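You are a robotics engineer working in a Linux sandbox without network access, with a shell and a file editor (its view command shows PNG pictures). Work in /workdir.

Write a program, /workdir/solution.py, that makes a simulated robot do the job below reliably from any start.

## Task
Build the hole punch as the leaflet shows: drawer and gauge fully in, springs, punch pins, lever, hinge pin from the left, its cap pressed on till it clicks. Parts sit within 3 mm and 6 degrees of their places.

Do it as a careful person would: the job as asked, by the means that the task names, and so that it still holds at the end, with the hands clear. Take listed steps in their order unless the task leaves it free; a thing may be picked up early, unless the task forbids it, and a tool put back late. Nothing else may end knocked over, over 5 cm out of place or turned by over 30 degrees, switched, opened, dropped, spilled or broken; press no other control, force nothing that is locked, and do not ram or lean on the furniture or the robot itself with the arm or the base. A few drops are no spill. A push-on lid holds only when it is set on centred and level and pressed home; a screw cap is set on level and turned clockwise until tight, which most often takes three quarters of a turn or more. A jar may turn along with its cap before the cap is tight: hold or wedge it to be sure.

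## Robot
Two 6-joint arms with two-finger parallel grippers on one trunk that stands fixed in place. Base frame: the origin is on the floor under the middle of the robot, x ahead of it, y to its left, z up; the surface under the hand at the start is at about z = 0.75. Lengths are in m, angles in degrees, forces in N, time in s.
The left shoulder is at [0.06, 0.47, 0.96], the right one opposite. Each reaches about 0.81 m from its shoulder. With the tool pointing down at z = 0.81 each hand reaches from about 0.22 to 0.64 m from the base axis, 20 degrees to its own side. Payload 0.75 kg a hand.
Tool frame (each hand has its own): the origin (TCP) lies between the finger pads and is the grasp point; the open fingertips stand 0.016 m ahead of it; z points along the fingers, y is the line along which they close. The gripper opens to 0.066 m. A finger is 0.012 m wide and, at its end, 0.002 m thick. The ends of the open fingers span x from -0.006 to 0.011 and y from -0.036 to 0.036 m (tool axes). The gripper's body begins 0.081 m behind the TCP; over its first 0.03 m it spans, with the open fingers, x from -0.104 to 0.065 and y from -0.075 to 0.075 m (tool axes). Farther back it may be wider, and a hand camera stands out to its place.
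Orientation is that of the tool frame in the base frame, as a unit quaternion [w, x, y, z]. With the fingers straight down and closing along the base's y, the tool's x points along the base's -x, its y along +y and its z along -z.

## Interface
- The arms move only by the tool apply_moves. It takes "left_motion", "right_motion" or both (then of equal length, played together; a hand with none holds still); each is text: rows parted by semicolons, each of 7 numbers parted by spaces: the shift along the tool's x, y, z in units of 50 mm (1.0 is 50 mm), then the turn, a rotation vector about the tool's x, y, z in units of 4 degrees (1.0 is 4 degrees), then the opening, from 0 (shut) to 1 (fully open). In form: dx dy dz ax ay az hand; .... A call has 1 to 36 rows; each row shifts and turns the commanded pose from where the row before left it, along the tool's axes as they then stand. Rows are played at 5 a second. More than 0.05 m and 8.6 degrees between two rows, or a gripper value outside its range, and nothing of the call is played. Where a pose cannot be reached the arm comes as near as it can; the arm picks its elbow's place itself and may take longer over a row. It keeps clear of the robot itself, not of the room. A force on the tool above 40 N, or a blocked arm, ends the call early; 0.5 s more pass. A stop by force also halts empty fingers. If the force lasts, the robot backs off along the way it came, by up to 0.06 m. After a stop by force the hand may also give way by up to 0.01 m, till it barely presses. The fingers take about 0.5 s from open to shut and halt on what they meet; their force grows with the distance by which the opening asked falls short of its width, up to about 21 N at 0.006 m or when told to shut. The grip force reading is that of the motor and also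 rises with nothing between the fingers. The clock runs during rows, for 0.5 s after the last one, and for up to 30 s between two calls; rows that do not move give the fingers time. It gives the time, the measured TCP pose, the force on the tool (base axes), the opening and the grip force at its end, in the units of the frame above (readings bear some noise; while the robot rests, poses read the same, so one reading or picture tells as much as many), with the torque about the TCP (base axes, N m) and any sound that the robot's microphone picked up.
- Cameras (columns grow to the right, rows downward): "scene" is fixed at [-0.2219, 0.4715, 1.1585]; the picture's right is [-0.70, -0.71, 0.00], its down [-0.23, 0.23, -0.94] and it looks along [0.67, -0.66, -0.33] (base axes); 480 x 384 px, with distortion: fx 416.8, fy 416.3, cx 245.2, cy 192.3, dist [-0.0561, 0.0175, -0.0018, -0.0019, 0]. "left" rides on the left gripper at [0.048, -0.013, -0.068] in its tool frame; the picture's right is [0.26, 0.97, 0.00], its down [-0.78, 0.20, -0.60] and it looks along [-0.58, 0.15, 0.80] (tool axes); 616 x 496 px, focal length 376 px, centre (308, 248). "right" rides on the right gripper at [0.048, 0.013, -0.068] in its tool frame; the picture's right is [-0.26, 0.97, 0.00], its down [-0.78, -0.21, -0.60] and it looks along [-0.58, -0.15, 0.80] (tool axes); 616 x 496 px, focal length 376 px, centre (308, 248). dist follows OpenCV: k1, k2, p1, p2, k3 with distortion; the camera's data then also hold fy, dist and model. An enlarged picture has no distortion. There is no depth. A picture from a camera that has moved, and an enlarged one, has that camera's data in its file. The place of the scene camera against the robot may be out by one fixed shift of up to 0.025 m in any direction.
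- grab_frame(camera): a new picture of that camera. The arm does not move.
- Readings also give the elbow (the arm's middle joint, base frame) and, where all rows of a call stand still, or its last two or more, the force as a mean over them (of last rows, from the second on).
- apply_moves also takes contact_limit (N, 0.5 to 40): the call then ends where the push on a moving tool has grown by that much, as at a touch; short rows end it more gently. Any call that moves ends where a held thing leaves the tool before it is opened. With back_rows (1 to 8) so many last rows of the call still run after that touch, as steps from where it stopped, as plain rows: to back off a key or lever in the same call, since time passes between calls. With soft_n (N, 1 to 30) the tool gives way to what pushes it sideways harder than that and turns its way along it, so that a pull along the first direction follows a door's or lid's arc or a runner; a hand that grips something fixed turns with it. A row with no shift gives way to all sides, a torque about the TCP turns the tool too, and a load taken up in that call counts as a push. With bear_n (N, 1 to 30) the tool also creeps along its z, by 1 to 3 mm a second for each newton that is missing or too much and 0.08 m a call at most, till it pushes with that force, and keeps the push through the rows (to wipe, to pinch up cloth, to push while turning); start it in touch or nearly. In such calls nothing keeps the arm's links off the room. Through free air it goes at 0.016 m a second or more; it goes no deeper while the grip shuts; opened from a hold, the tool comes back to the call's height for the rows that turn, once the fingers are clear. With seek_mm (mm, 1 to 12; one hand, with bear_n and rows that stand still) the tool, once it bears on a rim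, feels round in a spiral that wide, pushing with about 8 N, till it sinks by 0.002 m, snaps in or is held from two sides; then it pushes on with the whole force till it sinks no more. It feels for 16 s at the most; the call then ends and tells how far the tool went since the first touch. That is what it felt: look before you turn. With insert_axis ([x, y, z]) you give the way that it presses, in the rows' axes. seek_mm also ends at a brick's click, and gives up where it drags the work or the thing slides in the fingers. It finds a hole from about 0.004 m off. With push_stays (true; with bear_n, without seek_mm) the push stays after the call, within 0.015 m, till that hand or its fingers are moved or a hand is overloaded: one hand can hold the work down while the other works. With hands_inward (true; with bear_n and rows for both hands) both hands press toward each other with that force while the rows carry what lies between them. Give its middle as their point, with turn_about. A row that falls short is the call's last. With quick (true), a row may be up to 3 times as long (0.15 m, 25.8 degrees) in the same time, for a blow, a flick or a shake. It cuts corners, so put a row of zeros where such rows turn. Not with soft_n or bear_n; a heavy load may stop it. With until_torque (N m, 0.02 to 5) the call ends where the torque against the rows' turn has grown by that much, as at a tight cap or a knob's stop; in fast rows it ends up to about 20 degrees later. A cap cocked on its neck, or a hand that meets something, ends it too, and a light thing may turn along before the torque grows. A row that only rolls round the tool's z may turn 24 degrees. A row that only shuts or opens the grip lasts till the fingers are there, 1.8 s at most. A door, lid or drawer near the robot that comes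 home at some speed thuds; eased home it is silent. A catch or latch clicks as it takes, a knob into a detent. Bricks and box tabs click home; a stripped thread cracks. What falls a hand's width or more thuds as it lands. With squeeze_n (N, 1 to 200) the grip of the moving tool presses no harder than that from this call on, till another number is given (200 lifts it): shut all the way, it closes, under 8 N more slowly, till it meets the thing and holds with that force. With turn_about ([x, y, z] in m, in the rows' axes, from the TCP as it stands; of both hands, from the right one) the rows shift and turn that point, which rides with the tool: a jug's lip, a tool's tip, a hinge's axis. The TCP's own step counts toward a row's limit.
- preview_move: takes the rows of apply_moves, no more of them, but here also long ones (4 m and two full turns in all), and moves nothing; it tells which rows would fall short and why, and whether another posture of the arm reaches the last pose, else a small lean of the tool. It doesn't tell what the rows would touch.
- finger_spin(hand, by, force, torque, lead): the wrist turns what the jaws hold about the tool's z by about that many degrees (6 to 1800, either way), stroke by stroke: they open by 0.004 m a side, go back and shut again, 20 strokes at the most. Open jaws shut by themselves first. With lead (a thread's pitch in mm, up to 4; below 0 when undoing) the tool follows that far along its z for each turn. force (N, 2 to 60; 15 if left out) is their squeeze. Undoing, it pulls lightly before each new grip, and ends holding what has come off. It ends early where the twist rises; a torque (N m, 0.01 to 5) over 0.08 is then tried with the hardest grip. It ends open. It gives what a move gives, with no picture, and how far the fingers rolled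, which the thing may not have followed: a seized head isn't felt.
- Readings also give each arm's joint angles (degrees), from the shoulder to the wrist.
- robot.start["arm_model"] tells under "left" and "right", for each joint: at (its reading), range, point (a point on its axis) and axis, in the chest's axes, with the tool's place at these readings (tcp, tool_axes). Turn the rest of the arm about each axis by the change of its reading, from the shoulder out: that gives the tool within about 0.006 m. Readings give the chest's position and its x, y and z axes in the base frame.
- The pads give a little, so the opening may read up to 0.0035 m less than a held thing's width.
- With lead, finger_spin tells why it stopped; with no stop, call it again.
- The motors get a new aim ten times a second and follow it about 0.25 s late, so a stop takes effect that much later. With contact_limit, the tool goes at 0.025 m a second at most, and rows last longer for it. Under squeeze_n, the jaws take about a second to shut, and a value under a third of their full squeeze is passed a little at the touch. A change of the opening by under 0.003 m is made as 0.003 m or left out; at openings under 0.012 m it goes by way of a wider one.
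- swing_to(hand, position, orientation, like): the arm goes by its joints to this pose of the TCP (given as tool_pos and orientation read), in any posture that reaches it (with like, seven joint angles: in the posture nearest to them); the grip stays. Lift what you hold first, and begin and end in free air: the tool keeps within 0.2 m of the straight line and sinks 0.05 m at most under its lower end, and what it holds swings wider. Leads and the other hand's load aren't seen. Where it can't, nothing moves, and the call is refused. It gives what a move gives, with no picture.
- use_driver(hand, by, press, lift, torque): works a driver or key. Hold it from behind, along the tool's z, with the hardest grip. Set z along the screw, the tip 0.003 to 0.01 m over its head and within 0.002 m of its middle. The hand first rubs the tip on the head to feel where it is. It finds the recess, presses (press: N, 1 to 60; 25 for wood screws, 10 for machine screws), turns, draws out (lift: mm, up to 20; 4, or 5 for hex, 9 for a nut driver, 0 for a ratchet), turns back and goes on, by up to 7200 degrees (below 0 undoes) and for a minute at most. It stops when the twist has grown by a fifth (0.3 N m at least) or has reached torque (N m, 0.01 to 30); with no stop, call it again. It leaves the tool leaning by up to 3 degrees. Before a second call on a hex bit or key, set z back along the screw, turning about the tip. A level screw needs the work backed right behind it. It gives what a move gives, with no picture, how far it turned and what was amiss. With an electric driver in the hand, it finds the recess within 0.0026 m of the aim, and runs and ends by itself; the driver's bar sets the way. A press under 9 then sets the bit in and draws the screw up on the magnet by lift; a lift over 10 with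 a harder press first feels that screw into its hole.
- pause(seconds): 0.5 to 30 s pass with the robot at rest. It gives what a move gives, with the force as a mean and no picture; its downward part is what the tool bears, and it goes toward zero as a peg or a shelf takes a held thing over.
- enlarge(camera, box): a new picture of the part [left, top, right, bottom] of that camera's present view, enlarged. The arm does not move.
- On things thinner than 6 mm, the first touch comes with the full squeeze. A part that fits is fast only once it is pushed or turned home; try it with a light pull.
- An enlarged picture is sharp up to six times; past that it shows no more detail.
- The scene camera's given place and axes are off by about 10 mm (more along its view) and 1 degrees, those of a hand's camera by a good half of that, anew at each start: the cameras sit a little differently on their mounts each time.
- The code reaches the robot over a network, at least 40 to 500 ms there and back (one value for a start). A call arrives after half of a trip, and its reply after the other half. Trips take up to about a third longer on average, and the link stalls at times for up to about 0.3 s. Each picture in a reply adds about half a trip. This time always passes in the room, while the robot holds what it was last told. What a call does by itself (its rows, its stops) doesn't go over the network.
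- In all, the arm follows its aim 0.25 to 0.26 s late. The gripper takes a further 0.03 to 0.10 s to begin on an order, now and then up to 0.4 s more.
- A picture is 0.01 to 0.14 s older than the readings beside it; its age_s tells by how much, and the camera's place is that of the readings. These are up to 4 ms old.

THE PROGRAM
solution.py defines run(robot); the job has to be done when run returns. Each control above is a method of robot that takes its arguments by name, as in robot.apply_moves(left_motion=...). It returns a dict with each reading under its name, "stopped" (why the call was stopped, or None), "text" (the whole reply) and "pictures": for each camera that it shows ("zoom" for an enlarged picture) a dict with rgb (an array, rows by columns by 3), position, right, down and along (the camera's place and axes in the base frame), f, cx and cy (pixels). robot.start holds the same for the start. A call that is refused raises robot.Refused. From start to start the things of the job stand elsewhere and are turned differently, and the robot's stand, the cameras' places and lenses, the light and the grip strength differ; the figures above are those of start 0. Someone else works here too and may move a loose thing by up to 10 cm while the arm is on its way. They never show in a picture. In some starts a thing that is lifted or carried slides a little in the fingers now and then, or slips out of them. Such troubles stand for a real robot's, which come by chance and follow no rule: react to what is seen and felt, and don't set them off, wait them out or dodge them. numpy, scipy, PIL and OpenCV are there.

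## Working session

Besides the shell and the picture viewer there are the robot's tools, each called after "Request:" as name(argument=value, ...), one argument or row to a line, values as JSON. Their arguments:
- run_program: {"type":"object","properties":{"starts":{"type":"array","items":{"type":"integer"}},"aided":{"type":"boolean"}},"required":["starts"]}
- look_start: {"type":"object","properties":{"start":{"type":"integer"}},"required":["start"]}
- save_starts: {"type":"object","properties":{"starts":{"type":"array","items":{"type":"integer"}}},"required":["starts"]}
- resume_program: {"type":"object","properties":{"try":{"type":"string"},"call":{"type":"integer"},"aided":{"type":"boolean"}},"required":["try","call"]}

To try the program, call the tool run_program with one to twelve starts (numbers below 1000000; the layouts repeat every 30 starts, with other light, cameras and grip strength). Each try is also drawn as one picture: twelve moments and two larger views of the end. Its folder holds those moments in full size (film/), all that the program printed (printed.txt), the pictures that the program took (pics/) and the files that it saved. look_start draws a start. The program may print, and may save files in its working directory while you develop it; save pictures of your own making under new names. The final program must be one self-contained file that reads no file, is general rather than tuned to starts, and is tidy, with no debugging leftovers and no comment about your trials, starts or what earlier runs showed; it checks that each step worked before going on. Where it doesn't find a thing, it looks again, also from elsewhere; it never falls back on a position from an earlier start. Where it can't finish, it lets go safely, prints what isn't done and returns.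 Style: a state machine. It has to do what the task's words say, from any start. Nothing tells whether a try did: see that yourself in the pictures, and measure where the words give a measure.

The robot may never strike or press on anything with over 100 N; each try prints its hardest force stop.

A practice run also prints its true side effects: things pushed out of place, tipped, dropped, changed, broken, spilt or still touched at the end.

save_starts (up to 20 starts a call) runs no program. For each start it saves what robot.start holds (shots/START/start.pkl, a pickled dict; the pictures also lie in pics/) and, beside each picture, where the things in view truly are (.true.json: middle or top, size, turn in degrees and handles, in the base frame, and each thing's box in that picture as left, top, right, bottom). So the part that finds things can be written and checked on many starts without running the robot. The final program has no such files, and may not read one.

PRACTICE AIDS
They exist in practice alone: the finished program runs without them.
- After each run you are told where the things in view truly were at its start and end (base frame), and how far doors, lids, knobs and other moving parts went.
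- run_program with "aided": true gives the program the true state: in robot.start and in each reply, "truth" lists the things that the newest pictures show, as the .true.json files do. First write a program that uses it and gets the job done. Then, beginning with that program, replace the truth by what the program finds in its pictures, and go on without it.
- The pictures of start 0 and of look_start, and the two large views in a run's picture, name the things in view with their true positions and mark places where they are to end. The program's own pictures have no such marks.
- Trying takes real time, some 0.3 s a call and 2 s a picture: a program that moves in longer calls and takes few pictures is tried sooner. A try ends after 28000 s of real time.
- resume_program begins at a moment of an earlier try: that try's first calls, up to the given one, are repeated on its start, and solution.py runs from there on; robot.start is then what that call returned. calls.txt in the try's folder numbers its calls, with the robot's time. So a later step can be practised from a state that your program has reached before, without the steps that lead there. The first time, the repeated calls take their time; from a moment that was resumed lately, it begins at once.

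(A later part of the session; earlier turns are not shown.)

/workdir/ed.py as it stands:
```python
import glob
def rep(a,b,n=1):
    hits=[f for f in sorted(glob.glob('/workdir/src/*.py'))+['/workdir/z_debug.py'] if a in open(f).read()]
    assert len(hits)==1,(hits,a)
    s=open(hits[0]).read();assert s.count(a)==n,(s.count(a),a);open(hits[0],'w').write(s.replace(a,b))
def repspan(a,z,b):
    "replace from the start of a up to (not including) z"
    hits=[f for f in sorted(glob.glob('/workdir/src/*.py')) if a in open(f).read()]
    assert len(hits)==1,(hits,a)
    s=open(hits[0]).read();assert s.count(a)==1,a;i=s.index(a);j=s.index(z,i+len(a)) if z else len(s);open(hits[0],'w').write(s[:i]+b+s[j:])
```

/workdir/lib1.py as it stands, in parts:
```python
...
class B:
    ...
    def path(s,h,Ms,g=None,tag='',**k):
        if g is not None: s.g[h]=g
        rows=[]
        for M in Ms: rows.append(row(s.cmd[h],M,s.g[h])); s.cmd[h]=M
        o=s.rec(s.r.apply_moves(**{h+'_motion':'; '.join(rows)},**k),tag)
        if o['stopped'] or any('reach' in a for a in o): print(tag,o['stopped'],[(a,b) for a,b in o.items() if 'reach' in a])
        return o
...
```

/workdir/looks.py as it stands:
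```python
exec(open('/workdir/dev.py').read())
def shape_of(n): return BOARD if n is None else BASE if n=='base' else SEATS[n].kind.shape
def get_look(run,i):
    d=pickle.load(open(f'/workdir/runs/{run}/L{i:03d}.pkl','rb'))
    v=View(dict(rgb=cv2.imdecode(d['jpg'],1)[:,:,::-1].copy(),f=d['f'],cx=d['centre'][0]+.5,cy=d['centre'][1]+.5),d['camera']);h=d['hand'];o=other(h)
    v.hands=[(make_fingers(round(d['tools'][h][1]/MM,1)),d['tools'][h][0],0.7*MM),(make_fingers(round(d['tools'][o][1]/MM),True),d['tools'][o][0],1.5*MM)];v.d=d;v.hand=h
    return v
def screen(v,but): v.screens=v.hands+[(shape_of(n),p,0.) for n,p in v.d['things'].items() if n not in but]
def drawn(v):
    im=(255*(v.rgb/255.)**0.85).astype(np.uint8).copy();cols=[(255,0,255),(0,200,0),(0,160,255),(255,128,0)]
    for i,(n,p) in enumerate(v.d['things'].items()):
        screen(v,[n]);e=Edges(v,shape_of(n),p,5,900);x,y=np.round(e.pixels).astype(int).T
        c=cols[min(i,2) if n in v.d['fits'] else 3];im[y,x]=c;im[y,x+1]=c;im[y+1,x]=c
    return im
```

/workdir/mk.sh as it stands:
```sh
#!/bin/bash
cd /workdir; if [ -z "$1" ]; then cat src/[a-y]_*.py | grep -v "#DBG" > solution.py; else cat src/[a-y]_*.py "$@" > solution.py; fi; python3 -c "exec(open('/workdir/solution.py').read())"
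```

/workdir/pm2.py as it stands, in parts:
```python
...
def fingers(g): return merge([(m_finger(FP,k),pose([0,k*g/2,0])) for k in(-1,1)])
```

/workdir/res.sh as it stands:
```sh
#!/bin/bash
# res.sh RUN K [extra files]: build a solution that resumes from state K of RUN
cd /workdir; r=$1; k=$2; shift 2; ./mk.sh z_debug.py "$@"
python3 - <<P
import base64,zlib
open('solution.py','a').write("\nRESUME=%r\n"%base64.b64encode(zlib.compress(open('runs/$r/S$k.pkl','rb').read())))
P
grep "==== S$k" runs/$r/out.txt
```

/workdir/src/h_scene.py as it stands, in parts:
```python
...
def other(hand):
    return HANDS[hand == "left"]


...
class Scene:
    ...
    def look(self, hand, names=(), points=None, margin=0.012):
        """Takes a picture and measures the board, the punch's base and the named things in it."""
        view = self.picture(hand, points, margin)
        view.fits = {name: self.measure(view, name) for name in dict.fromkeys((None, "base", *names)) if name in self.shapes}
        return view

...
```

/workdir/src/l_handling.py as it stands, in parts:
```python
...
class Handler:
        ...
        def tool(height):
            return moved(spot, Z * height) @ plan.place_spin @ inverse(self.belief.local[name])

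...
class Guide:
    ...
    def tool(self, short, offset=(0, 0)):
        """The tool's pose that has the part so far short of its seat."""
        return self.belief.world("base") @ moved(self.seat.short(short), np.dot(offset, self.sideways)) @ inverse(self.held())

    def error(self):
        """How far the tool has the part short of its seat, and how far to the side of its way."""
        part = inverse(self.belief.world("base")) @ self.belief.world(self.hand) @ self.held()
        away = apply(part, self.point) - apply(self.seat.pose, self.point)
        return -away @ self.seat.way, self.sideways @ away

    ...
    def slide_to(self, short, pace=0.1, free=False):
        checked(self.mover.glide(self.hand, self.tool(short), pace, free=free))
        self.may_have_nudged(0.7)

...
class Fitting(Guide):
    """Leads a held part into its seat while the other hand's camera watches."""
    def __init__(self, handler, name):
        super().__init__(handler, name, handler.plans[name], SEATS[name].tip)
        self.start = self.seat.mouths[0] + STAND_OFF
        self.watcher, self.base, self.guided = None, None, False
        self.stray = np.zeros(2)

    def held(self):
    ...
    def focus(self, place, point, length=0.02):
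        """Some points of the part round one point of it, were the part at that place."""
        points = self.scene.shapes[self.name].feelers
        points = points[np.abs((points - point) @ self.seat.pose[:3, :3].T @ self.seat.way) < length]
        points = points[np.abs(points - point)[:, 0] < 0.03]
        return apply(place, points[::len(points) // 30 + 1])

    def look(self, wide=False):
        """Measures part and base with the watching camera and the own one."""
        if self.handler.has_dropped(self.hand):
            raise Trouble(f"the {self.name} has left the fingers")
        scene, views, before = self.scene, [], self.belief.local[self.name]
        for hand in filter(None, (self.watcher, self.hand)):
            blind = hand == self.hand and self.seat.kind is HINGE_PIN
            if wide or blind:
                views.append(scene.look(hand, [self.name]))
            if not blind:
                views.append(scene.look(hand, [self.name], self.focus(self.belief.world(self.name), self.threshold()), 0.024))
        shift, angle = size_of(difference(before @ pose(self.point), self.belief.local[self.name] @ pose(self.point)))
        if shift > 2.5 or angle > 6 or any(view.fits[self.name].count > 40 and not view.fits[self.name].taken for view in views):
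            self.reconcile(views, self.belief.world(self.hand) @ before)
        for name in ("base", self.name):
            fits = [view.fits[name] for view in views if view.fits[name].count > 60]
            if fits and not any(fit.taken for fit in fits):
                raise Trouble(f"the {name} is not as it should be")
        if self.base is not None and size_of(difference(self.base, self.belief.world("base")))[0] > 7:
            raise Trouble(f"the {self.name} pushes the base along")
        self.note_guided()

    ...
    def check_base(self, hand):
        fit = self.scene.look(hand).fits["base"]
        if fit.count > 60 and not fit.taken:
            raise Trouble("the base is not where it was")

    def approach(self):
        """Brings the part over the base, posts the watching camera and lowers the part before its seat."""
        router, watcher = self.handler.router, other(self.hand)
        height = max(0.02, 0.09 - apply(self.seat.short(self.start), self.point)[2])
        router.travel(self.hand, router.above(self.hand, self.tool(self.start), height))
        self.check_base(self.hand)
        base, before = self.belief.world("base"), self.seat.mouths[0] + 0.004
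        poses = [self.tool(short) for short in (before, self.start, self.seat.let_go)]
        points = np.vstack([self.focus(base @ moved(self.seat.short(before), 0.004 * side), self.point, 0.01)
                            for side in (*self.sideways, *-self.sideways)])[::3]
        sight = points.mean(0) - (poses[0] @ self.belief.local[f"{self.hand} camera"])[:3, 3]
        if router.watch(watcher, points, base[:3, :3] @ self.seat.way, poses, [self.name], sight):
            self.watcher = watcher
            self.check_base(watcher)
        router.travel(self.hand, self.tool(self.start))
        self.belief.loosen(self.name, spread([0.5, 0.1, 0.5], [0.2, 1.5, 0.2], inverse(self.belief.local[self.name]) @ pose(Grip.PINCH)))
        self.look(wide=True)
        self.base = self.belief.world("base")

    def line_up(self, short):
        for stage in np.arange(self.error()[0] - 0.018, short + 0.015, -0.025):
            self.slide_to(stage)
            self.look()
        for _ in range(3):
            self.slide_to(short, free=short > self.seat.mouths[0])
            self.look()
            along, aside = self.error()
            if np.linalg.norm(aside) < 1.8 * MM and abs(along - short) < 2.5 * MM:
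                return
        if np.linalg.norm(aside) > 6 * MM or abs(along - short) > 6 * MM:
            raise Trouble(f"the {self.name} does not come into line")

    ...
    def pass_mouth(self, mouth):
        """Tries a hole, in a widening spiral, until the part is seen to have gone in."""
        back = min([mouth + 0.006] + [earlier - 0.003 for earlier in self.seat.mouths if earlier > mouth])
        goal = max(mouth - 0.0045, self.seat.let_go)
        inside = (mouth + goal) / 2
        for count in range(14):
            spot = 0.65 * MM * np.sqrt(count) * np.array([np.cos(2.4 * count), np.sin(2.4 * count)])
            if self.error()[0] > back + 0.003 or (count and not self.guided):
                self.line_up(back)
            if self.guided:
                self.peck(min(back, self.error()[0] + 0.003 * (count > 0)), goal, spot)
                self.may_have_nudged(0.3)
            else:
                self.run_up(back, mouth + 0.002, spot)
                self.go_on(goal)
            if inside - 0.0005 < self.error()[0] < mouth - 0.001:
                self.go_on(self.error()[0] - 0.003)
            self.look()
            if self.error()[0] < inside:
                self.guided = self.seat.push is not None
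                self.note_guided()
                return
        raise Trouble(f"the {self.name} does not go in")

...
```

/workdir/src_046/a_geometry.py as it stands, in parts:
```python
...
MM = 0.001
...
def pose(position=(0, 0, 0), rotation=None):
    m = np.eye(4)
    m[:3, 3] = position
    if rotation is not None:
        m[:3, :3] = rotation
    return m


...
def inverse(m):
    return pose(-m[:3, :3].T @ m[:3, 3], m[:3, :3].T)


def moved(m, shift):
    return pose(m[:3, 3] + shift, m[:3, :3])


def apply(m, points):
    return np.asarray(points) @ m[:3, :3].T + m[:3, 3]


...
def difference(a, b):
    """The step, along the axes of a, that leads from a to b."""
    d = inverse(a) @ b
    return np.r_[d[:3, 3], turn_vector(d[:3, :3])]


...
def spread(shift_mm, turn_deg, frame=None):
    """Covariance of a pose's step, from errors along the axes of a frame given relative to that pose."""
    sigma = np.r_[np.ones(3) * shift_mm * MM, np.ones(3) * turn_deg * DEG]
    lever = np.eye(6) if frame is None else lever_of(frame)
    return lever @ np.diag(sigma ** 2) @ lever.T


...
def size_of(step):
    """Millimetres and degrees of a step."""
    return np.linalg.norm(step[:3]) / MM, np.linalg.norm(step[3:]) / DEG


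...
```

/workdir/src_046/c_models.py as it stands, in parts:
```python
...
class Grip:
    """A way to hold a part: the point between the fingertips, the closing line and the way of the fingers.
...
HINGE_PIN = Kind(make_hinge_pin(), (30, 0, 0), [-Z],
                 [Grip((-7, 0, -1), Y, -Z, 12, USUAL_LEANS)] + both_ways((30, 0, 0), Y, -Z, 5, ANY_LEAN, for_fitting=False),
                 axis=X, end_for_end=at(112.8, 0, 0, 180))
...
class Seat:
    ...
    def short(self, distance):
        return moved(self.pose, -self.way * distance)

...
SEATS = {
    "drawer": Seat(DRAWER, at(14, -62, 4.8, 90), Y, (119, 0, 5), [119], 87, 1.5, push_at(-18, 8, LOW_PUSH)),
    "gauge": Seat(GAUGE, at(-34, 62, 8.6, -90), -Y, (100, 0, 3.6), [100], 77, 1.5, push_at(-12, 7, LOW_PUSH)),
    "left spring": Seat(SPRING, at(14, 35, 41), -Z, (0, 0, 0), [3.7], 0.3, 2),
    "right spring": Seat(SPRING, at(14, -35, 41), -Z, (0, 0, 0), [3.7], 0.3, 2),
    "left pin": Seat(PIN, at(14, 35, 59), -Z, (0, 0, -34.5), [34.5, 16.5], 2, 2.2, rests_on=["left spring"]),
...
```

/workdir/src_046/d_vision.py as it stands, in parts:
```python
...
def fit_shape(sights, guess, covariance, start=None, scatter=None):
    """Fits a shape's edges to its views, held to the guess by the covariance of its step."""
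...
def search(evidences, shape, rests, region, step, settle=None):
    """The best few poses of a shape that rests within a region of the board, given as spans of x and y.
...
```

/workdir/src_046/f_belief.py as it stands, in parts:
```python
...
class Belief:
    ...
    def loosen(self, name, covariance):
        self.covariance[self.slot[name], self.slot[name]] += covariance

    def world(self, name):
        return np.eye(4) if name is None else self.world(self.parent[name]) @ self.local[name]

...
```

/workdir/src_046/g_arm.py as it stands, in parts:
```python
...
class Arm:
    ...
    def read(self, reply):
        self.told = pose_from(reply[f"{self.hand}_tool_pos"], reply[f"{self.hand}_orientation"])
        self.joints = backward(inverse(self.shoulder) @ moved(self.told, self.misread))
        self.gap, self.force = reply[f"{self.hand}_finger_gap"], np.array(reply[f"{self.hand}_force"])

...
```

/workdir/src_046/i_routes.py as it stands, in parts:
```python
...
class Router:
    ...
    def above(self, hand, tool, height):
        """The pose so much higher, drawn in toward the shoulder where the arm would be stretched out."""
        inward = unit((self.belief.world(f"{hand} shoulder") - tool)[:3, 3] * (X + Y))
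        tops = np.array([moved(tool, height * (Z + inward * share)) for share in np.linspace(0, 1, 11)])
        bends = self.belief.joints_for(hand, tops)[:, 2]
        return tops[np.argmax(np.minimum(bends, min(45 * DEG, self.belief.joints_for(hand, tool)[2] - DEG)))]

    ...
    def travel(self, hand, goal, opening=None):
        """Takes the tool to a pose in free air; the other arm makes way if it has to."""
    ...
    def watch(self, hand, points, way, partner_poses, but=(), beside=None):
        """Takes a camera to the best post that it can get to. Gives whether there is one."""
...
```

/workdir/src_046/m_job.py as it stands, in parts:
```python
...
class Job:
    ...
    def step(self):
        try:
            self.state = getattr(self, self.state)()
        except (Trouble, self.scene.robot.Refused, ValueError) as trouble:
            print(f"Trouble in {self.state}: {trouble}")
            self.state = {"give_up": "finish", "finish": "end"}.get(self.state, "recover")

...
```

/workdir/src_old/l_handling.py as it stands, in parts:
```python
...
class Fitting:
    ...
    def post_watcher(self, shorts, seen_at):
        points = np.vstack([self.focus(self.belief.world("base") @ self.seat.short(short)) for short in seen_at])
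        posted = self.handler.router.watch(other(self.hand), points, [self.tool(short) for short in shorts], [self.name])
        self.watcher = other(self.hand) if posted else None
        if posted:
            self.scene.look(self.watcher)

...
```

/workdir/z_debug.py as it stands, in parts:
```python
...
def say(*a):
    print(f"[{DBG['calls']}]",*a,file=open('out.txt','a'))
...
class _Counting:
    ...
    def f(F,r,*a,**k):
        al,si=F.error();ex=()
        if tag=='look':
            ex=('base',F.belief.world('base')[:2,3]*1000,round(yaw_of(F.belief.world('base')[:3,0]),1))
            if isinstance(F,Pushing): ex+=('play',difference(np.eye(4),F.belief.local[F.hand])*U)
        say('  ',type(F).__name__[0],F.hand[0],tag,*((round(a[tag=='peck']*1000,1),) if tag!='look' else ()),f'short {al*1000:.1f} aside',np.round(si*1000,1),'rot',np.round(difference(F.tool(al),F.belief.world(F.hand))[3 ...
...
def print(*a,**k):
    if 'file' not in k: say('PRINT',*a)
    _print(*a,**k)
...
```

```bash
cd /workdir; cat > slide2.py <<'E'
exec(open('/workdir/looks.py').read())
import re,collections
tot=collections.Counter()
for run in sorted(glob.glob('runs/04[36]_*'))[int(sys.argv[1])::2]:
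    state=None
    for l in open(run+'/out.txt'):
        m=re.search(r'==== S\d+ (\w+) (.*?) (None|\(.(\w+))',l)
        if m: state,name,hand=m.group(1),m.group(2),m.group(4)
        m=re.search(r'L(\d+) .* '+str(name)+r':([\d.]+)/(\d+)',l) if state=='insert' else None
        if m and float(m.group(2))<0.62 and int(m.group(3))>80:
            k=int(m.group(1));v=get_look(os.path.basename(run),k);p=v.d['things'][name];screen(v,[name]);shape=SEATS[name].kind.shape
            pinch=inverse(p)@v.d['tools'][hand][0]@pose(Grip.PINCH);prior=spread([3,0.4,3],[0.7,8,0.7],pinch)+spread(.5,.7)
            a=fit_shape([(v,shape)],p,spread(.5,.7));tot[name]+=1
            b=max((fit_shape([(v,shape)],p,prior,moved(p,-Z*d*MM),prior/4) for d in(4,8)),key=lambda f:f.support*(f.count>60))
            if b.support>max(a.support+0.07+12/a.count,.5)-0.04 and b.count>.7*a.count:
                print(os.path.basename(run),k,name,v.hand==hand,f"{a.support:.2f}/{a.count} -> {b.support:.2f}/{b.count}",'ADOPT' if b.support>max(a.support+0.07+12/a.count,.5) else 'near',np.round((b.pose-p)[:3,3]*1000,1),round(size_of(difference(p,b.pose))[1],1),flush=True)
print(tot)
E
(timeout 560 python3 slide2.py 0 > s2a.txt & timeout 560 python3 slide2.py 1 > s2b.txt; wait); cat s2a.txt s2b.txt | head -70
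```

```text
046_start2162 124 right spring True 0.53/110 -> 0.67/91 near [-0.8  0.6 -3.7] 5.2
046_start2162 132 right spring True 0.55/110 -> 0.70/89 near [-1.2  0.2 -2.9] 3.6
046_start2352 31 drawer False 0.52/364 -> 0.59/324 near [-1.4  4.3  0.7] 0.3
Counter({'right spring': 88, 'drawer': 29, 'left spring': 17, 'gauge': 2, 'left pin': 1, 'lever': 1})
046_start2447 134 left pin True 0.47/190 -> 0.75/182 ADOPT [-0.5 -0.7 -7. ] 2.6
046_start2447 136 left pin True 0.48/194 -> 0.76/176 ADOPT [-0.5 -0.7 -7. ] 2.9
046_start2447 138 left pin True 0.45/150 -> 0.79/125 ADOPT [-0.4 -0.6 -6.9] 3.2
046_start2447 140 left pin True 0.42/125 -> 0.72/115 ADOPT [-0.8 -1.2 -6.2] 4.6
046_start2447 142 left pin True 0.41/90 -> 0.76/71 ADOPT [-0.4 -0.5 -7.2] 2.0
046_start2447 149 left pin False 0.55/105 -> 0.76/137 ADOPT [ -0.2   0.7 -10.2] 0.4
046_start2447 154 left pin False 0.51/104 -> 0.75/138 ADOPT [ -0.2   0.9 -10.8] 1.9
Counter({'right spring': 46, 'drawer': 31, 'left pin': 18, 'left spring': 14, 'gauge': 3, 'right pin': 2, 'cap': 2})
```

```bash
cd /workdir; python3 - <<'E'
from ed import *
repspan('''    def approach(self):
''','''    def line_up(self, short):''','''    def post_watcher(self, camera):
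        """Takes the other hand's camera to where it sees the opening from another side than a given camera does."""
        watcher, base, before = other(self.hand), self.belief.world("base"), self.seat.mouths[0] + 0.004
        poses = [self.tool(short) for short in (before, self.start, self.seat.let_go)]
        points = np.vstack([self.focus(base @ moved(self.seat.short(before), 0.004 * side), self.point, 0.01)
                            for side in (*self.sideways, *-self.sideways)])[::3]
        if self.handler.router.watch(watcher, points, base[:3, :3] @ self.seat.way, poses, [self.name], points.mean(0) - camera[:3, 3]):
            self.watcher = watcher
            self.check_base(watcher)

    def look_afresh(self, shift_mm, turn_deg):
        """Measures the part, which may have moved so much in the fingers."""
        self.belief.loosen(self.name, spread(shift_mm, turn_deg, inverse(self.belief.local[self.name]) @ pose(Grip.PINCH)))
        self.look(wide=True)

    def approach(self):
        """Brings the part over the base, posts the watching camera and lowers the part before its seat."""
        router = self.handler.router
        height = max(0.02, 0.09 - apply(self.seat.short(self.start), self.point)[2])
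        router.travel(self.hand, router.above(self.hand, self.tool(self.start), height))
        self.check_base(self.hand)
        self.post_watcher(self.tool(self.seat.mouths[0] + 0.004) @ self.belief.local[f"{self.hand} camera"])
        router.travel(self.hand, self.tool(self.start))
        self.look_afresh([0.5, 0.1, 0.5], [0.2, 1.5, 0.2])
        self.base = self.belief.world("base")

    def second_opinion(self):
        """With only the watching camera on the tip, an error along its line of view shows from another side alone."""
        self.slide_to(self.start)
        self.post_watcher(self.belief.world(f"{self.watcher} camera"))
        self.look_afresh(0.3, 1.2)

''')
rep('''            if self.error()[0] > back + 0.003 or (count and not self.guided):
                self.line_up(back)
''','''            if count == 2 and self.blind and self.watcher and not self.guided:
                self.second_opinion()
            askew = size_of(difference(self.belief.world(self.hand), self.tool(back)))[1] > 4
            if askew or self.error()[0] > back + 0.003 or (count and not self.guided):
                self.line_up(back)
''')
rep('''        self.stray = np.zeros(2)
''','''        self.blind, self.stray = self.seat.kind is HINGE_PIN, np.zeros(2)
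''')
rep('''            blind = hand == self.hand and self.seat.kind is HINGE_PIN
''','''            blind = self.blind and hand == self.hand
''')
E
./res.sh 046_start2352 44
```

```text
[503] ==== S44 insert hinge pin ('left', 20) cpu 151 t 974.2
```

Request:
resume_program(
  try="046_start2352",
  call=503,
)

```text
start 2352: the program ran to its end; ended at 1217 s after 148 calls; force stops 0; side effects: none; picture: runs/047_start2352/film.png
truly, at the start (base frame, m): chip drawer middle [0.251, -0.337, 0.771], turned -96.0 degrees; paper gauge middle [0.271, 0.279, 0.773], turned 108.0 degrees; punch pin middle [0.445, -0.091, 0.783], turned -41.0 degrees; return spring middle [0.45, 0.088, 0.771], turned -166.0 degrees; punch pin middle [0.411, -0.153, 0.783], turned -152.0 degrees; punch lever middle [0.379, 0.225, 0.779], turned -90.0 degrees; hinge pin middle [0.384, -0.316, 0.774], turned 0.0 degrees; pin cap middle [0.44, -0.328, 0.774], turned -157.0 degrees; punch base middle [0.325, -0.05, 0.806], turned -90.0 degrees; punch parts board middle [0.345, -0.05, 0.765], turned -90.0 degrees; punch leaflet middle [0.611, -0.025, 0.883], turned -93.0 degrees; index card middle [0.61, 0.32, 0.751], turned -87.0 degrees
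truly, at the end (base frame, m): chip drawer middle [0.34, -0.066, 0.775], turned -90.0 degrees; paper gauge middle [0.292, -0.035, 0.782], turned -90.0 degrees; return spring middle [0.341, -0.088, 0.812], turned -84.0 degrees; punch pin middle [0.34, -0.018, 0.808], turned -43.0 degrees; return spring middle [0.34, -0.018, 0.812], turned -159.0 degrees; punch pin middle [0.341, -0.088, 0.808], turned 102.0 degrees; punch lever middle [0.325, -0.054, 0.838], turned -90.0 degrees; hinge pin middle [0.37, -0.053, 0.84], turned 0.0 degrees; pin cap middle [0.371, -0.118, 0.84], turned 1.0 degrees; index card middle [0.61, 0.32, 0.751], turned -87.0 degrees; punch base middle [0.326, -0.053, 0.806], turned -90.0 degrees; punch parts board middle [0.345, -0.05, 0.765], turned -90.0 degrees
truly, parts that move: manila folder cover turns from 0 (shut) to 182 (open) degrees: -0 at the start, -0 to -0 on the way, -0 at the end; white-clipped folder cover turns from 0 (shut) to 182 (open) degrees: -0 at the start, -0 to -0 on the way, -0 at the end; navy folder cover turns from 0 (shut) to 182 (open) degrees: -0 at the start, -0 to -0 on the way, -0 at the end
The hole punch is built.
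```

```bash
cd /workdir; awk '/==== S44/{f=1} /==== S.. check hinge/{f=0} f' runs/047_start2352/out.txt | cut -c1-170 | head -80
```

```text
[505] ==== S44 insert hinge pin ('left', 20) cpu 1 t 976.1
[508] L233 left z1.0 board:0.91/305(0.7,0.1d) base:0.73/36(0.1,0.0d)
[509] watch right True [-176.42   29.69  141.15]
[510] L234 right z1.0 board:0.82/444(0.3,0.1d) base:0.85/217(0.2,0.0d)
[512] L235 right z1.0 board:0.81/443(0.1,0.0d) base:0.84/220(0.1,0.0d) hinge pin:0.71/72(3.3,3.2d)
[513] L236 right z5.0 board:0.88/295(0.1,0.0d) base:0.87/198(0.1,0.0d) hinge pin:0.85/171(1.1,0.7d)
[514] L237 left z1.0 board:0.90/248(0.4,0.1d) base:0.61/17(0.0,0.0d) hinge pin:0.70/82(0.1,0.2d)
[514] prefers hinge pin False
[514]    F l look short 136.1 aside [-3.8 -7.6] rot [0.1 3.  0.5] F [-2.5  0.  -1.3] base [ 0.2  -1.97] 1.1
[515]    F l slide 130.5 short 131.2 aside [-0.8  0. ] rot [0.  0.1 0.2] F [-0.2  1.1 -1.3]
[516] L238 right z5.0 board:0.85/222(0.2,0.0d) base:0.83/182(0.3,0.1d) hinge pin:0.81/174(1.1,0.4d)
[517] L239 left z1.0 board:0.89/280(0.7,0.1d) base:0.69/36(0.2,0.0d) hinge pin:0.69/81(0.1,0.1d)
[517]    F l look short 130.6 aside [-1.3  0.3] rot [-0.2  0.   0.6] F [-0.2  1.1 -1.3] base [ 0.45 -1.94] 1.2
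[518]    F l peck 126.5 short 128.0 aside [-0.1 -1.9] rot [ 0.1  0.2 -0.2] F [-6.6  6.6  0.7]
[519]    F l peck 126.5 short 128.2 aside [-0.2 -0.7] rot [ 0.1  0.4 -0. ] F [-6.3  6.   0.2]
[520]    F l go_on 120.0 short 120.1 aside [-0.3 -1. ] rot [ 0.1  0.4 -0. ] F [-6.7  6.5  0.8]
[521] L240 right z5.0 board:0.84/184(0.2,0.0d) base:0.80/180(0.1,0.0d) hinge pin:0.87/144(1.2,0.4d)
[522] L241 left z1.0 board:0.89/291(0.6,0.2d) base:0.73/41(0.1,0.0d) hinge pin:0.71/80(0.0,0.1d)
[522]    F l look short 119.6 aside [-0.6 -0. ] rot [0.  0.1 0.3] F [-6.7  6.5  0.8] base [ 0.44 -1.99] 1.2
[523]    F l peck 115.5 short 117.1 aside [-0.3 -1.5] rot [0.2 0.3 0.1] F [-6.3  6.5  0.8]
[524] L242 right z4.9 board:0.85/186(0.2,0.0d) base:0.84/168(0.1,0.0d) hinge pin:0.82/139(0.5,0.3d)
[525] L243 left z1.0 board:0.89/287(0.3,0.1d) base:0.72/43(0.1,0.0d) hinge pin:0.68/80(0.0,0.1d)
[525]    F l look short 116.7 aside [-0.2 -0.9] rot [-0.1  0.   0.2] F [-6.3  6.5  0.8] base [ 0.37 -2.05] 1.3
[526]    F l slide 98.7 short 101.1 aside [-0.3 -3.2] rot [ 0.   0.4 -0.1] F [-2.1  3.5 -0.5]
[527] L244 right z4.4 board:0.90/213(0.1,0.0d) base:0.84/183(0.5,0.1d) hinge pin:0.86/122(2.8,1.9d)
[528] L245 left z1.0 board:0.88/322(0.3,0.0d) base:0.74/59(0.2,0.0d) hinge pin:0.68/79(0.3,0.1d)
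[528] prefers hinge pin False
[528]    F l look short 101.4 aside [-0.1  0.6] rot [-0.6 -1.1 -0. ] F [-2.1  3.5 -0.5] base [ 0.62 -2.09] 1.3
[529]    F l slide 73.7 short 75.3 aside [ 0.1 -2. ] rot [0.1 0.3 0.1] F [-4.4  4.5 -0.7]
[530] L246 right z4.3 board:0.89/196(0.1,0.0d) base:0.81/188(0.3,0.1d) hinge pin:0.76/116(1.1,0.7d)
[531] L247 left z1.0 board:0.87/370(0.9,0.3d) base:0.71/105(0.3,0.0d) hinge pin:0.69/81(0.0,0.1d)
[531]    F l look short 75.8 aside [-0.  -0.4] rot [-0.3 -0.2  0.2] F [-4.4  4.5 -0.7] base [ 0.59 -2.34] 1.2
[532]    F l slide 48.7 short 51.0 aside [-0.4 -1.7] rot [ 0.2  0.5 -0. ] F [-4.   2.7 -0.5]
[533] L248 right z4.3 board:0.90/189(0.1,0.0d) base:0.82/178(0.2,0.0d) hinge pin:0.81/116(1.1,1.8d)
[534] L249 left z1.0 board:0.88/401(0.4,0.1d) base:0.72/184(0.4,0.0d) hinge pin:0.67/82(1.1,0.4d)
[534] prefers hinge pin False
[534]    F l look short 49.6 aside [-0.6  1.7] rot [ 0.4 -1.5  0.4] F [-4.   2.7 -0.5] base [ 0.54 -2.32] 1.2
[535]    F l slide 22.5 short 23.4 aside [-0.1 -1. ] rot [-0.1  0.3 -0.1] F [-2.9  2.7 -1.3]
[536] L250 right z4.3 board:0.92/188(0.0,0.0d) base:0.80/188(0.3,0.1d) hinge pin:0.76/109(0.8,0.2d)
[537] L251 left z1.0 board:0.89/333(0.5,0.1d) base:0.68/310(0.3,0.0d) hinge pin:0.67/82(0.1,0.1d)
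[537]    F l look short 23.8 aside [ 0.  -0.4] rot [-0.4  0.2 -0.1] F [-2.9  2.7 -1.3] base [ 0.54 -2.18] 1.2
[538]    F l peck 12.0 short 12.8 aside [-0.1 -0.4] rot [0.  0.1 0.1] F [-7.6  9.6  2.1]
[539] L252 right z4.3 board:0.94/206(0.0,0.0d) base:0.80/197(0.1,0.0d) hinge pin:0.81/76(0.2,0.2d)
[540] L253 left z1.0 board:0.90/305(0.1,0.0d) base:0.67/343(0.1,0.0d) hinge pin:0.68/76(0.0,0.1d)
[540]    F l look short 13.0 aside [ 0.1 -0.6] rot [-0.2  0.1  0. ] F [-7.6  9.6  2.1] base [ 0.58 -2.11] 1.1
[541]    F l slide 1.0 short 0.3 aside [ 0.1 -1. ] rot [0.  0.3 0.2] F [ 3.3 -5.1  1.4]
[542] L254 right z4.7 board:0.90/164(0.1,0.0d) base:0.68/212(0.2,0.2d) hinge pin:0.97/7!(0.0,0.0d)
[543] L255 left z1.0 board:0.91/257(0.2,0.1d) base:0.69/343(0.3,0.1d) hinge pin:0.69/73(0.0,0.0d)
[543]    F l look short 0.4 aside [-0. -1.] rot [-0.1  0.3  0.2] F [ 3.3 -5.1  1.4] base [ 0.55 -2.01] 1.0
```

```bash
cd /workdir; cat > t_second.py <<'E'
_approach=Fitting.approach
def approach(F):
    _approach(F)
    if F.blind:
        F.line_up(F.seat.mouths[0]+0.006);say('SECOND OPINION');F.second_opinion()
Fitting.approach=approach
def go(J):
    while J.state!='end' and not(J.state=='choose' and 'hinge pin' in J.done): J.step()
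E
./res.sh 046_start2352 44 t_second.py
```

```text
[503] ==== S44 insert hinge pin ('left', 20) cpu 151 t 974.2
```

Request:
resume_program(
  try="046_start2352",
  call=503,
)

```text
start 2352: the program ran to its end; ended at 1171 s after 142 calls; force stops 0; side effects: none; picture: runs/048_start2352/film.png
truly, at the start (base frame, m): chip drawer middle [0.251, -0.337, 0.771], turned -96.0 degrees; paper gauge middle [0.271, 0.279, 0.773], turned 108.0 degrees; punch pin middle [0.445, -0.091, 0.783], turned -41.0 degrees; return spring middle [0.45, 0.088, 0.771], turned -166.0 degrees; punch pin middle [0.411, -0.153, 0.783], turned -152.0 degrees; punch lever middle [0.379, 0.225, 0.779], turned -90.0 degrees; hinge pin middle [0.384, -0.316, 0.774], turned 0.0 degrees; pin cap middle [0.44, -0.328, 0.774], turned -157.0 degrees; punch base middle [0.325, -0.05, 0.806], turned -90.0 degrees; punch parts board middle [0.345, -0.05, 0.765], turned -90.0 degrees; punch leaflet middle [0.611, -0.025, 0.883], turned -93.0 degrees; index card middle [0.61, 0.32, 0.751], turned -87.0 degrees
truly, at the end (base frame, m): chip drawer middle [0.339, -0.065, 0.775], turned -89.0 degrees; paper gauge middle [0.291, -0.035, 0.782], turned -89.0 degrees; return spring middle [0.34, -0.087, 0.812], turned -85.0 degrees; punch pin middle [0.339, -0.018, 0.808], turned -43.0 degrees; return spring middle [0.339, -0.018, 0.812], turned -158.0 degrees; punch lever middle [0.325, -0.054, 0.838], turned -89.0 degrees; hinge pin middle [0.37, -0.051, 0.84], turned -179.0 degrees; pin cap middle [0.44, -0.328, 0.774], turned -157.0 degrees; punch base middle [0.325, -0.053, 0.806], turned -89.0 degrees; punch parts board middle [0.345, -0.05, 0.765],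 turned -90.0 degrees; punch leaflet middle [0.611, -0.025, 0.883], turned -93.0 degrees; index card middle [0.61, 0.32, 0.751], turned -87.0 degrees
```

```bash
cd /workdir; awk '/==== S44/{f=1} f' runs/048_start2352/out.txt | cut -c1-170 | head -120
```

```text
[505] ==== S44 insert hinge pin ('left', 20) cpu 0 t 976.1
[508] L233 left z1.0 board:0.91/305(0.7,0.1d) base:0.74/35(0.1,0.0d)
[509] watch right True [-176.09   29.9   141.35]
[510] L234 right z1.0 board:0.81/444(0.1,0.1d) base:0.84/219(0.2,0.0d)
[512] L235 right z1.0 board:0.81/441(0.1,0.0d) base:0.84/219(0.1,0.0d) hinge pin:0.68/67(0.6,0.1d)
[513] L236 right z5.0 board:0.84/228(0.2,0.0d) base:0.83/166(0.1,0.0d) hinge pin:0.78/173(0.1,0.1d)
[514] L237 left z1.0 board:0.90/251(0.3,0.0d) base:0.66/23(0.0,0.0d) hinge pin:0.73/82(0.3,0.2d)
[514]    F l look short 135.5 aside [1.9 0.3] rot [-0.4  0.1 -0.4] F [ 1.4 -2.1 -0.1] base [ 0.19 -1.96] 1.1
[515]    F l slide 130.5 short 132.5 aside [-2.9 -1.9] rot [ 0.5  0.3 -0.2] F [ 0.2  1.4 -1.1]
[516] L238 right z5.0 board:0.86/250(0.2,0.0d) base:0.83/190(0.1,0.0d) hinge pin:0.77/172(0.9,0.4d)
[517] L239 left z1.0 board:0.90/253(0.3,0.0d) base:0.55/21(0.0,0.0d) hinge pin:0.73/82(0.2,0.2d)
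[517]    F l look short 131.8 aside [-1.9 -1.1] rot [-0.1  0.1  0. ] F [ 0.2  1.4 -1.1] base [ 0.24 -2.04] 1.2
[518]    F l slide 130.5 short 131.0 aside [-0.6 -0.9] rot [ 0.1  0.1 -0.1] F [-1.1  1.7 -2.5]
[519] L240 right z5.0 board:0.86/226(0.2,0.0d) base:0.80/194(0.2,0.1d) hinge pin:0.77/171(1.1,0.3d)
[520] L241 left z1.0 board:0.90/256(0.3,0.1d) base:0.50/23(0.1,0.0d) hinge pin:0.71/81(0.1,0.1d)
[520]    F l look short 131.2 aside [-1.6 -1.5] rot [-0.1  0.1  0.1] F [-1.1  1.7 -2.5] base [ 0.63 -2.28] 1.1
[521]    F l slide 130.5 short 129.5 aside [-0.7  0.6] rot [0.1 0.1 0.2] F [-0.6  1.1 -1.8]
[522] L242 right z5.0 board:0.85/206(0.2,0.0d) base:0.85/164(0.2,0.0d) hinge pin:0.81/173(0.7,0.2d)
[523] L243 left z1.0 board:0.90/267(0.3,0.0d) base:0.58/24(0.2,0.0d) hinge pin:0.68/81(0.0,0.0d)
[523]    F l look short 129.9 aside [-1.3  0.8] rot [-0.1 -0.   0.4] F [-0.6  1.1 -1.8] base [ 0.85 -2.39] 1.1
[523] SECOND OPINION
[524]    F l slide 136.5 short 133.7 aside [-1.1  1.7] rot [-0.2 -0.4  0.5] F [ 1.8 -1.9 -0.7]
[524] watch right True [-174.77   29.2   142.61]
[525] L244 right z1.0 board:0.82/442(0.2,0.1d) base:0.84/222(0.3,0.1d)
[526] L245 right z1.0 board:0.81/442(0.1,0.0d) base:0.83/224(0.0,0.0d) hinge pin:0.69/65(0.4,0.4d)
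[527] L246 right z5.0 board:0.85/218(0.1,0.0d) base:0.82/174(0.1,0.1d) hinge pin:0.87/171(2.8,2.5d)
[528] L247 left z1.0 board:0.90/259(0.2,0.0d) base:0.67/26(0.1,0.0d) hinge pin:0.64/80(0.1,0.4d)
[528] prefers hinge pin False
[528]    F l look short 133.4 aside [-5.5  3. ] rot [ 0.3 -0.9  2.4] F [ 1.8 -1.9 -0.7] base [ 0.65 -2.07] 1.1
[529]    F l peck 126.5 short 127.3 aside [-0.2 -0.6] rot [0.1 0.  0.2] F [-7.2  6.4  0. ]
[530]    F l go_on 120.0 short 124.6 aside [ 1.2 -3.4] rot [0.2 0.4 0.2] F [-6.8 10.7 -0.2]
[531] L248 right z5.0 board:0.86/211(0.1,0.0d) base:0.83/180(0.2,0.0d) hinge pin:0.91/149(1.0,0.5d)
[532] L249 left z1.0 board:0.88/246(0.4,0.1d) base:0.67/29(0.2,0.0d) hinge pin:0.65/80(0.2,0.2d)
[532]    F l look short 124.2 aside [ 0.9 -2.8] rot [0.2 0.3 0.4] F [-6.8 10.7 -0.2] base [ 0.63 -2.16] 1.2
[533]    F l slide 130.5 short 128.3 aside [-0.2  1.2] rot [ 0.  -0.2  0.1] F [ 3.9 -3.9 -0.4]
[534] L250 right z5.0 board:0.85/195(0.1,0.0d) base:0.79/194(0.2,0.0d) hinge pin:0.90/173(0.7,0.4d)
[535] L251 left z1.0 board:0.90/242(0.2,0.1d) base:0.69/32(0.2,0.0d) hinge pin:0.64/79(0.1,0.2d)
[535]    F l look short 128.2 aside [-0.1  1.9] rot [-0.1 -0.5  0.3] F [ 3.9 -3.9 -0.4] base [ 0.68 -2.15] 1.2
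[536]    F l slide 130.5 short 130.2 aside [ 0.3 -0. ] rot [-0.1  0.1  0.1] F [-1.4  1.5 -1.2]
[537] L252 right z5.0 board:0.85/212(0.1,0.0d) base:0.80/186(0.2,0.0d) hinge pin:0.87/174(0.5,0.3d)
[538] L253 left z1.0 board:0.89/235(0.1,0.0d) base:0.62/29(0.3,0.0d) hinge pin:0.64/79(0.1,0.1d)
[538]    F l look short 130.4 aside [-0.2  0.1] rot [-0.1 -0.1  0.2] F [-1.4  1.5 -1.2] base [ 0.66 -2.24] 1.2
[539]    F l peck 126.5 short 127.1 aside [ 0.1 -0.4] rot [ 0.   0.3 -0. ] F [-6.   6.2  0.2]
[540]    F l peck 126.5 short 127.2 aside [-1.3  0.4] rot [0.1 0.  0. ] F [-7.1  6.8  0.8]
[541]    F l peck 126.5 short 127.0 aside [-0.3 -0.5] rot [0.1 0.1 0.2] F [-7.2  7.3  1.3]
[542]    F l peck 126.5 short 127.8 aside [0.2 0.4] rot [0.1 0.  0. ] F [-5.5  5.5 -0.3]
[543]    F l go_on 120.0 short 124.3 aside [ 2.5 -2.4] rot [ 0.1  0.6 -0.3] F [-8.2 10.6  1.2]
[544] L254 right z5.0 board:0.86/196(0.2,0.0d) base:0.84/169(0.3,0.0d) hinge pin:0.90/147(1.9,1.4d)
[545] L255 left z1.0 board:0.90/240(0.2,0.0d) base:0.67/30(0.3,0.0d) hinge pin:0.65/78(0.5,0.3d)
[545] prefers hinge pin False
[545]    F l look short 124.4 aside [1.2 0.1] rot [ 0.1 -0.5  0.2] F [-8.2 10.6  1.2] base [ 0.74 -2.27] 1.1
[546]    F l slide 136.5 short 136.0 aside [1.2 0.5] rot [-0.2 -0.3  0.1] F [ 2.8 -1.5 -1.9]
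[547] watch right True [-173.55   23.36  235.98]
[548] L256 right z1.0 board:0.87/423(0.3,0.0d) base:0.80/196(0.3,0.0d)
[549] L257 right z1.0 board:0.87/422(0.1,0.0d) base:0.80/192(0.1,0.0d) hinge pin:0.65/83(1.2,1.0d)
[550] L258 right z5.0 board:0.89/297(0.4,0.1d) base:0.76/226(0.1,0.0d) hinge pin:0.93/168(1.3,1.0d)
[551] L259 left z1.0 board:0.91/223(0.3,0.0d) base:0.47/20(0.0,0.0d) hinge pin:0.64/76(0.7,0.6d)
[551] prefers hinge pin False
[551]    F l look short 136.0 aside [2.5 3. ] rot [-0.3 -1.2 -0.5] F [ 2.2 -0.9 -2.6] base [ 0.72 -2.1 ] 1.2
[552]    F l slide 130.5 short 132.6 aside [-1.6 -0.1] rot [0.2 0.1 0.2] F [-5.2  5.  -1. ]
[553] L260 right z5.0 board:0.91/274(0.2,0.0d) base:0.78/254(0.2,0.1d) hinge pin:0.91/170(0.6,0.4d)
[554] L261 left z1.0 board:0.91/226(0.1,0.0d) base:0.60/14!(0.0,0.0d) hinge pin:0.64/79(0.1,0.3d)
[554]    F l look short 132.5 aside [-0.6 -1.1] rot [ 0.1  0.5 -0.3] F [-5.2  5.  -1. ] base [ 0.87 -2.14] 1.2
[555]    F l peck 126.5 short 126.1 aside [ 0.6 -0.7] rot [-0.2 -0.  -0.1] F [-5.5  8.1  0.6]
[556]    F l go_on 120.0 short 123.8 aside [ 1.3 -2.4] rot [-0.   0.3 -0.2] F [-7.4  9.9  1.7]
[557] L262 right z5.0 board:0.91/261(0.2,0.0d) base:0.76/238(0.1,0.0d) hinge pin:0.94/139(0.4,0.1d)
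[558] L263 left z1.0 board:0.89/238(0.2,0.1d) base:0.58/21(0.1,0.0d) hinge pin:0.68/80(0.3,0.3d)
[558]    F l look short 124.2 aside [ 2.4 -2.5] rot [-0.1  0.5 -0.6] F [-7.4  9.9  1.7] base [ 0.84 -2.15] 1.2
[559]    F l slide 130.5 short 129.3 aside [0.7 1.3] rot [-0.1 -0.1 -0.1] F [ 2.  -1.4 -1. ]
[560] L264 right z5.0 board:0.91/265(0.1,0.0d) base:0.77/234(0.1,0.0d) hinge pin:0.88/168(0.4,0.2d)
[561] L265 left z1.0 board:0.90/235(0.2,0.0d) base:0.57/20(0.0,0.0d) hinge pin:0.71/81(0.3,0.2d)
[561]    F l look short 129.3 aside [1.3 0.6] rot [-0.3  0.1 -0.5] F [ 2.  -1.4 -1. ] base [ 1.03 -2.1 ] 1.2
[562]    F l peck 126.5 short 127.3 aside [-0.2  1.4] rot [0.1 0.1 0.3] F [-6.   7.3  1.2]
[563]    F l peck 126.5 short 126.5 aside [0.5 1. ] rot [ 0.1 -0.   0. ] F [-7.   7.1  0.9]
[564]    F l go_on 120.0 short 124.1 aside [ 1.6 -1. ] rot [ 0.1  0.4 -0. ] F [-7.4 10.6  1.3]
[565] L266 right z5.0 board:0.92/261(0.1,0.0d) base:0.77/229(0.2,0.0d) hinge pin:0.91/142(0.3,0.1d)
[566] L267 left z1.0 board:0.90/246(0.3,0.1d) base:0.59/21(0.1,0.0d) hinge pin:0.70/81(0.2,0.2d)
[566]    F l look short 124.1 aside [ 2.3 -1.3] rot [-0.   0.5 -0.1] F [-7.4 10.6  1.3] base [ 0.95 -2.17] 1.3
[567]    F l slide 130.5 short 128.6 aside [1.3 0.1] rot [-0.3 -0.1 -0. ] F [ 6.3 -5.1 -1.6]
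[568] L268 right z5.0 board:0.92/264(0.1,0.0d) base:0.78/227(0.2,0.0d) hinge pin:0.90/167(0.3,0.1d)
[569] L269 left z1.0 board:0.90/238(0.2,0.0d) base:0.53/20(0.1,0.0d) hinge pin:0.73/82(0.1,0.1d)
[569]    F l look short 128.5 aside [ 1.4 -0. ] rot [-0.5 -0.  -0.2] F [ 6.3 -5.1 -1.6] base [ 1.02 -2.15] 1.2
[570]    F l peck 126.5 short 127.3 aside [-1.6 -0.8] rot [ 0.   0.1 -0.1] F [-6.   7.1  0.5]
[571]    F l go_on 120.0 short 123.9 aside [-0.4 -2.7] rot [ 0.2  0.6 -0. ] F [-8.2 11.1  1.7]
[572] L270 right z5.0 board:0.90/267(0.2,0.0d) base:0.80/249(0.4,0.0d) hinge pin:0.97/142(0.3,0.2d)
[573] L271 left z1.0 board:0.90/251(0.3,0.1d) base:0.57/20(0.0,0.0d) hinge pin:0.67/82(0.0,0.1d)
[573]    F l look short 124.1 aside [-0.1 -2.5] rot [ 0.1  0.5 -0. ] F [-8.2 11.1  1.7] base [ 0.87 -2.17] 1.2
[574]    F l slide 130.5 short 129.0 aside [-0.4  0.1] rot [ 0.1 -0.1  0. ] F [ 2.  -2.6 -1.8]
[575] L272 right z5.0 board:0.92/265(0.1,0.0d) base:0.81/237(0.2,0.0d) hinge pin:0.90/169(0.3,0.2d)
[576] L273 left z1.0 board:0.90/240(0.3,0.1d) base:0.56/19(0.1,0.0d) hinge pin:0.66/82(0.0,0.1d)
[576]    F l look short 129.1 aside [-0.1  0.5] rot [ 0.1 -0.2 -0.1] F [ 2.  -2.6 -1.8] base [ 0.95 -2.23] 1.2
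[577]    F l peck 126.5 short 127.9 aside [1.3 0. ] rot [-0.  -0.1  0. ] F [-6.3  6.6  1.3]
[578]    F l peck 126.5 short 127.9 aside [ 0.2 -1.2] rot [0.2 0.1 0.1] F [-6.6  7.3  0.7]
[579]    F l peck 126.5 short 128.4 aside [ 0.5 -1.5] rot [0.2 0.2 0.2] F [-6.   6.9  0.1]
[580]    F l peck 126.5 short 128.6 aside [ 1.4 -0. ] rot [0.2 0.1 0. ] F [-6.9  6.3 -0.2]
[581]    F l go_on 120.0 short 124.3 aside [ 2.5 -3.4] rot [0.3 0.7 0. ] F [-7.8 11.7  0.9]
[582] L274 right z5.0 board:0.92/260(0.1,0.0d) base:0.81/231(0.2,0.0d) hinge pin:0.90/144(0.6,0.4d)
[583] L275 left z1.0 board:0.89/246(0.5,0.2d) base:0.51/17(0.1,0.0d) hinge pin:0.70/80(0.1,0.0d)
[583]    F l look short 124.3 aside [ 2.7 -3.1] rot [ 0.2  0.5 -0.1] F [-7.8 11.7  0.9] base [ 0.91 -2.33] 1.2
[584]    F l slide 130.5 short 129.8 aside [0.2 0.7] rot [-0.  -0.1  0.1] F [ 3.1 -3.7 -1. ]
[585] L276 right z5.0 board:0.92/267(0.1,0.0d) base:0.79/232(0.1,0.1d) hinge pin:0.84/169(0.5,0.3d)
[586] L277 left z1.0 board:0.89/242(0.4,0.2d) base:0.47/18(0.1,0.0d) hinge pin:0.67/80(0.0,0.0d)
[586]    F l look short 129.5 aside [0.4 0.4] rot [-0.2 -0.3 -0. ] F [ 3.1 -3.7 -1. ] base [ 0.93 -2.27] 1.1
[587]    F l peck 126.5 short 127.6 aside [-0.3  0.3] rot [-0.1  0.3 -0.1] F [-5.5  7.5  0.3]
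[588]    F l peck 126.5 short 127.9 aside [-0.8  2.7] rot [ 0.2 -0.   0.2] F [-5.9  7.   0.1]
[589]    F l peck 126.5 short 127.8 aside [-0.9  1.3] rot [0.1 0.2 0.2] F [-7.2  6.8  0.4]
[590]    F l go_on 120.0 short 123.9 aside [ 0.3 -2. ] rot [0.2 0.7 0.3] F [-8.5 11.2  0.8]
[591] L278 right z5.0 board:0.92/261(0.1,0.0d) base:0.80/238(0.1,0.0d) hinge pin:0.91/144(2.0,1.8d)
[592] L279 left z1.0 board:0.91/257(0.2,0.1d) base:0.50/18(0.1,0.0d) hinge pin:0.68/79(0.3,0.1d)
[592] prefers hinge pin False
[592]    F l look short 124.1 aside [0.6 2.1] rot [ 0.1 -1.   0.2] F [-8.5 11.2  0.8] base [ 0.98 -2.31] 1.1
[593]    F l slide 130.5 short 131.0 aside [-1.1 -0.5] rot [-0.  -0.1  0.2] F [ 2.9 -2.4 -1.3]
[594] L280 right z5.0 board:0.91/270(0.1,0.0d) base:0.81/247(0.1,0.0d) hinge pin:0.90/168(0.1,0.1d)
[595] L281 left z1.0 board:0.90/237(0.1,0.0d) base:0.67/11!(0.0,0.0d) hinge pin:0.68/79(0.3,0.3d)
[595]    F l look short 131.3 aside [-0.6 -0.8] rot [-0.2  0.2  0. ] F [ 2.9 -2.4 -1.3] base [ 1.05 -2.44] 1.1
[596]    F l peck 126.5 short 128.2 aside [-0.1 -3.1] rot [0.1 0.4 0.2] F [-6.6  6.9  0.8]
[597]    F l peck 126.5 short 127.2 aside [-0.8 -0.7] rot [0.2 0.2 0.2] F [-6.6  7.7  0.5]
[598]    F l peck 126.5 short 127.2 aside [-0.4 -1.7] rot [ 0.1  0.5 -0.2] F [-6.8  7.6  1.4]
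[599]    F l go_on 120.0 short 124.3 aside [ 0.7 -3.8] rot [0.2 0.9 0. ] F [-7.3 10.2  2.2]
[600] L282 right z5.0 board:0.75/333(0.1,0.0d) base:0.79/246(0.2,0.0d) hinge pin:0.96/144(0.4,0.3d)
```

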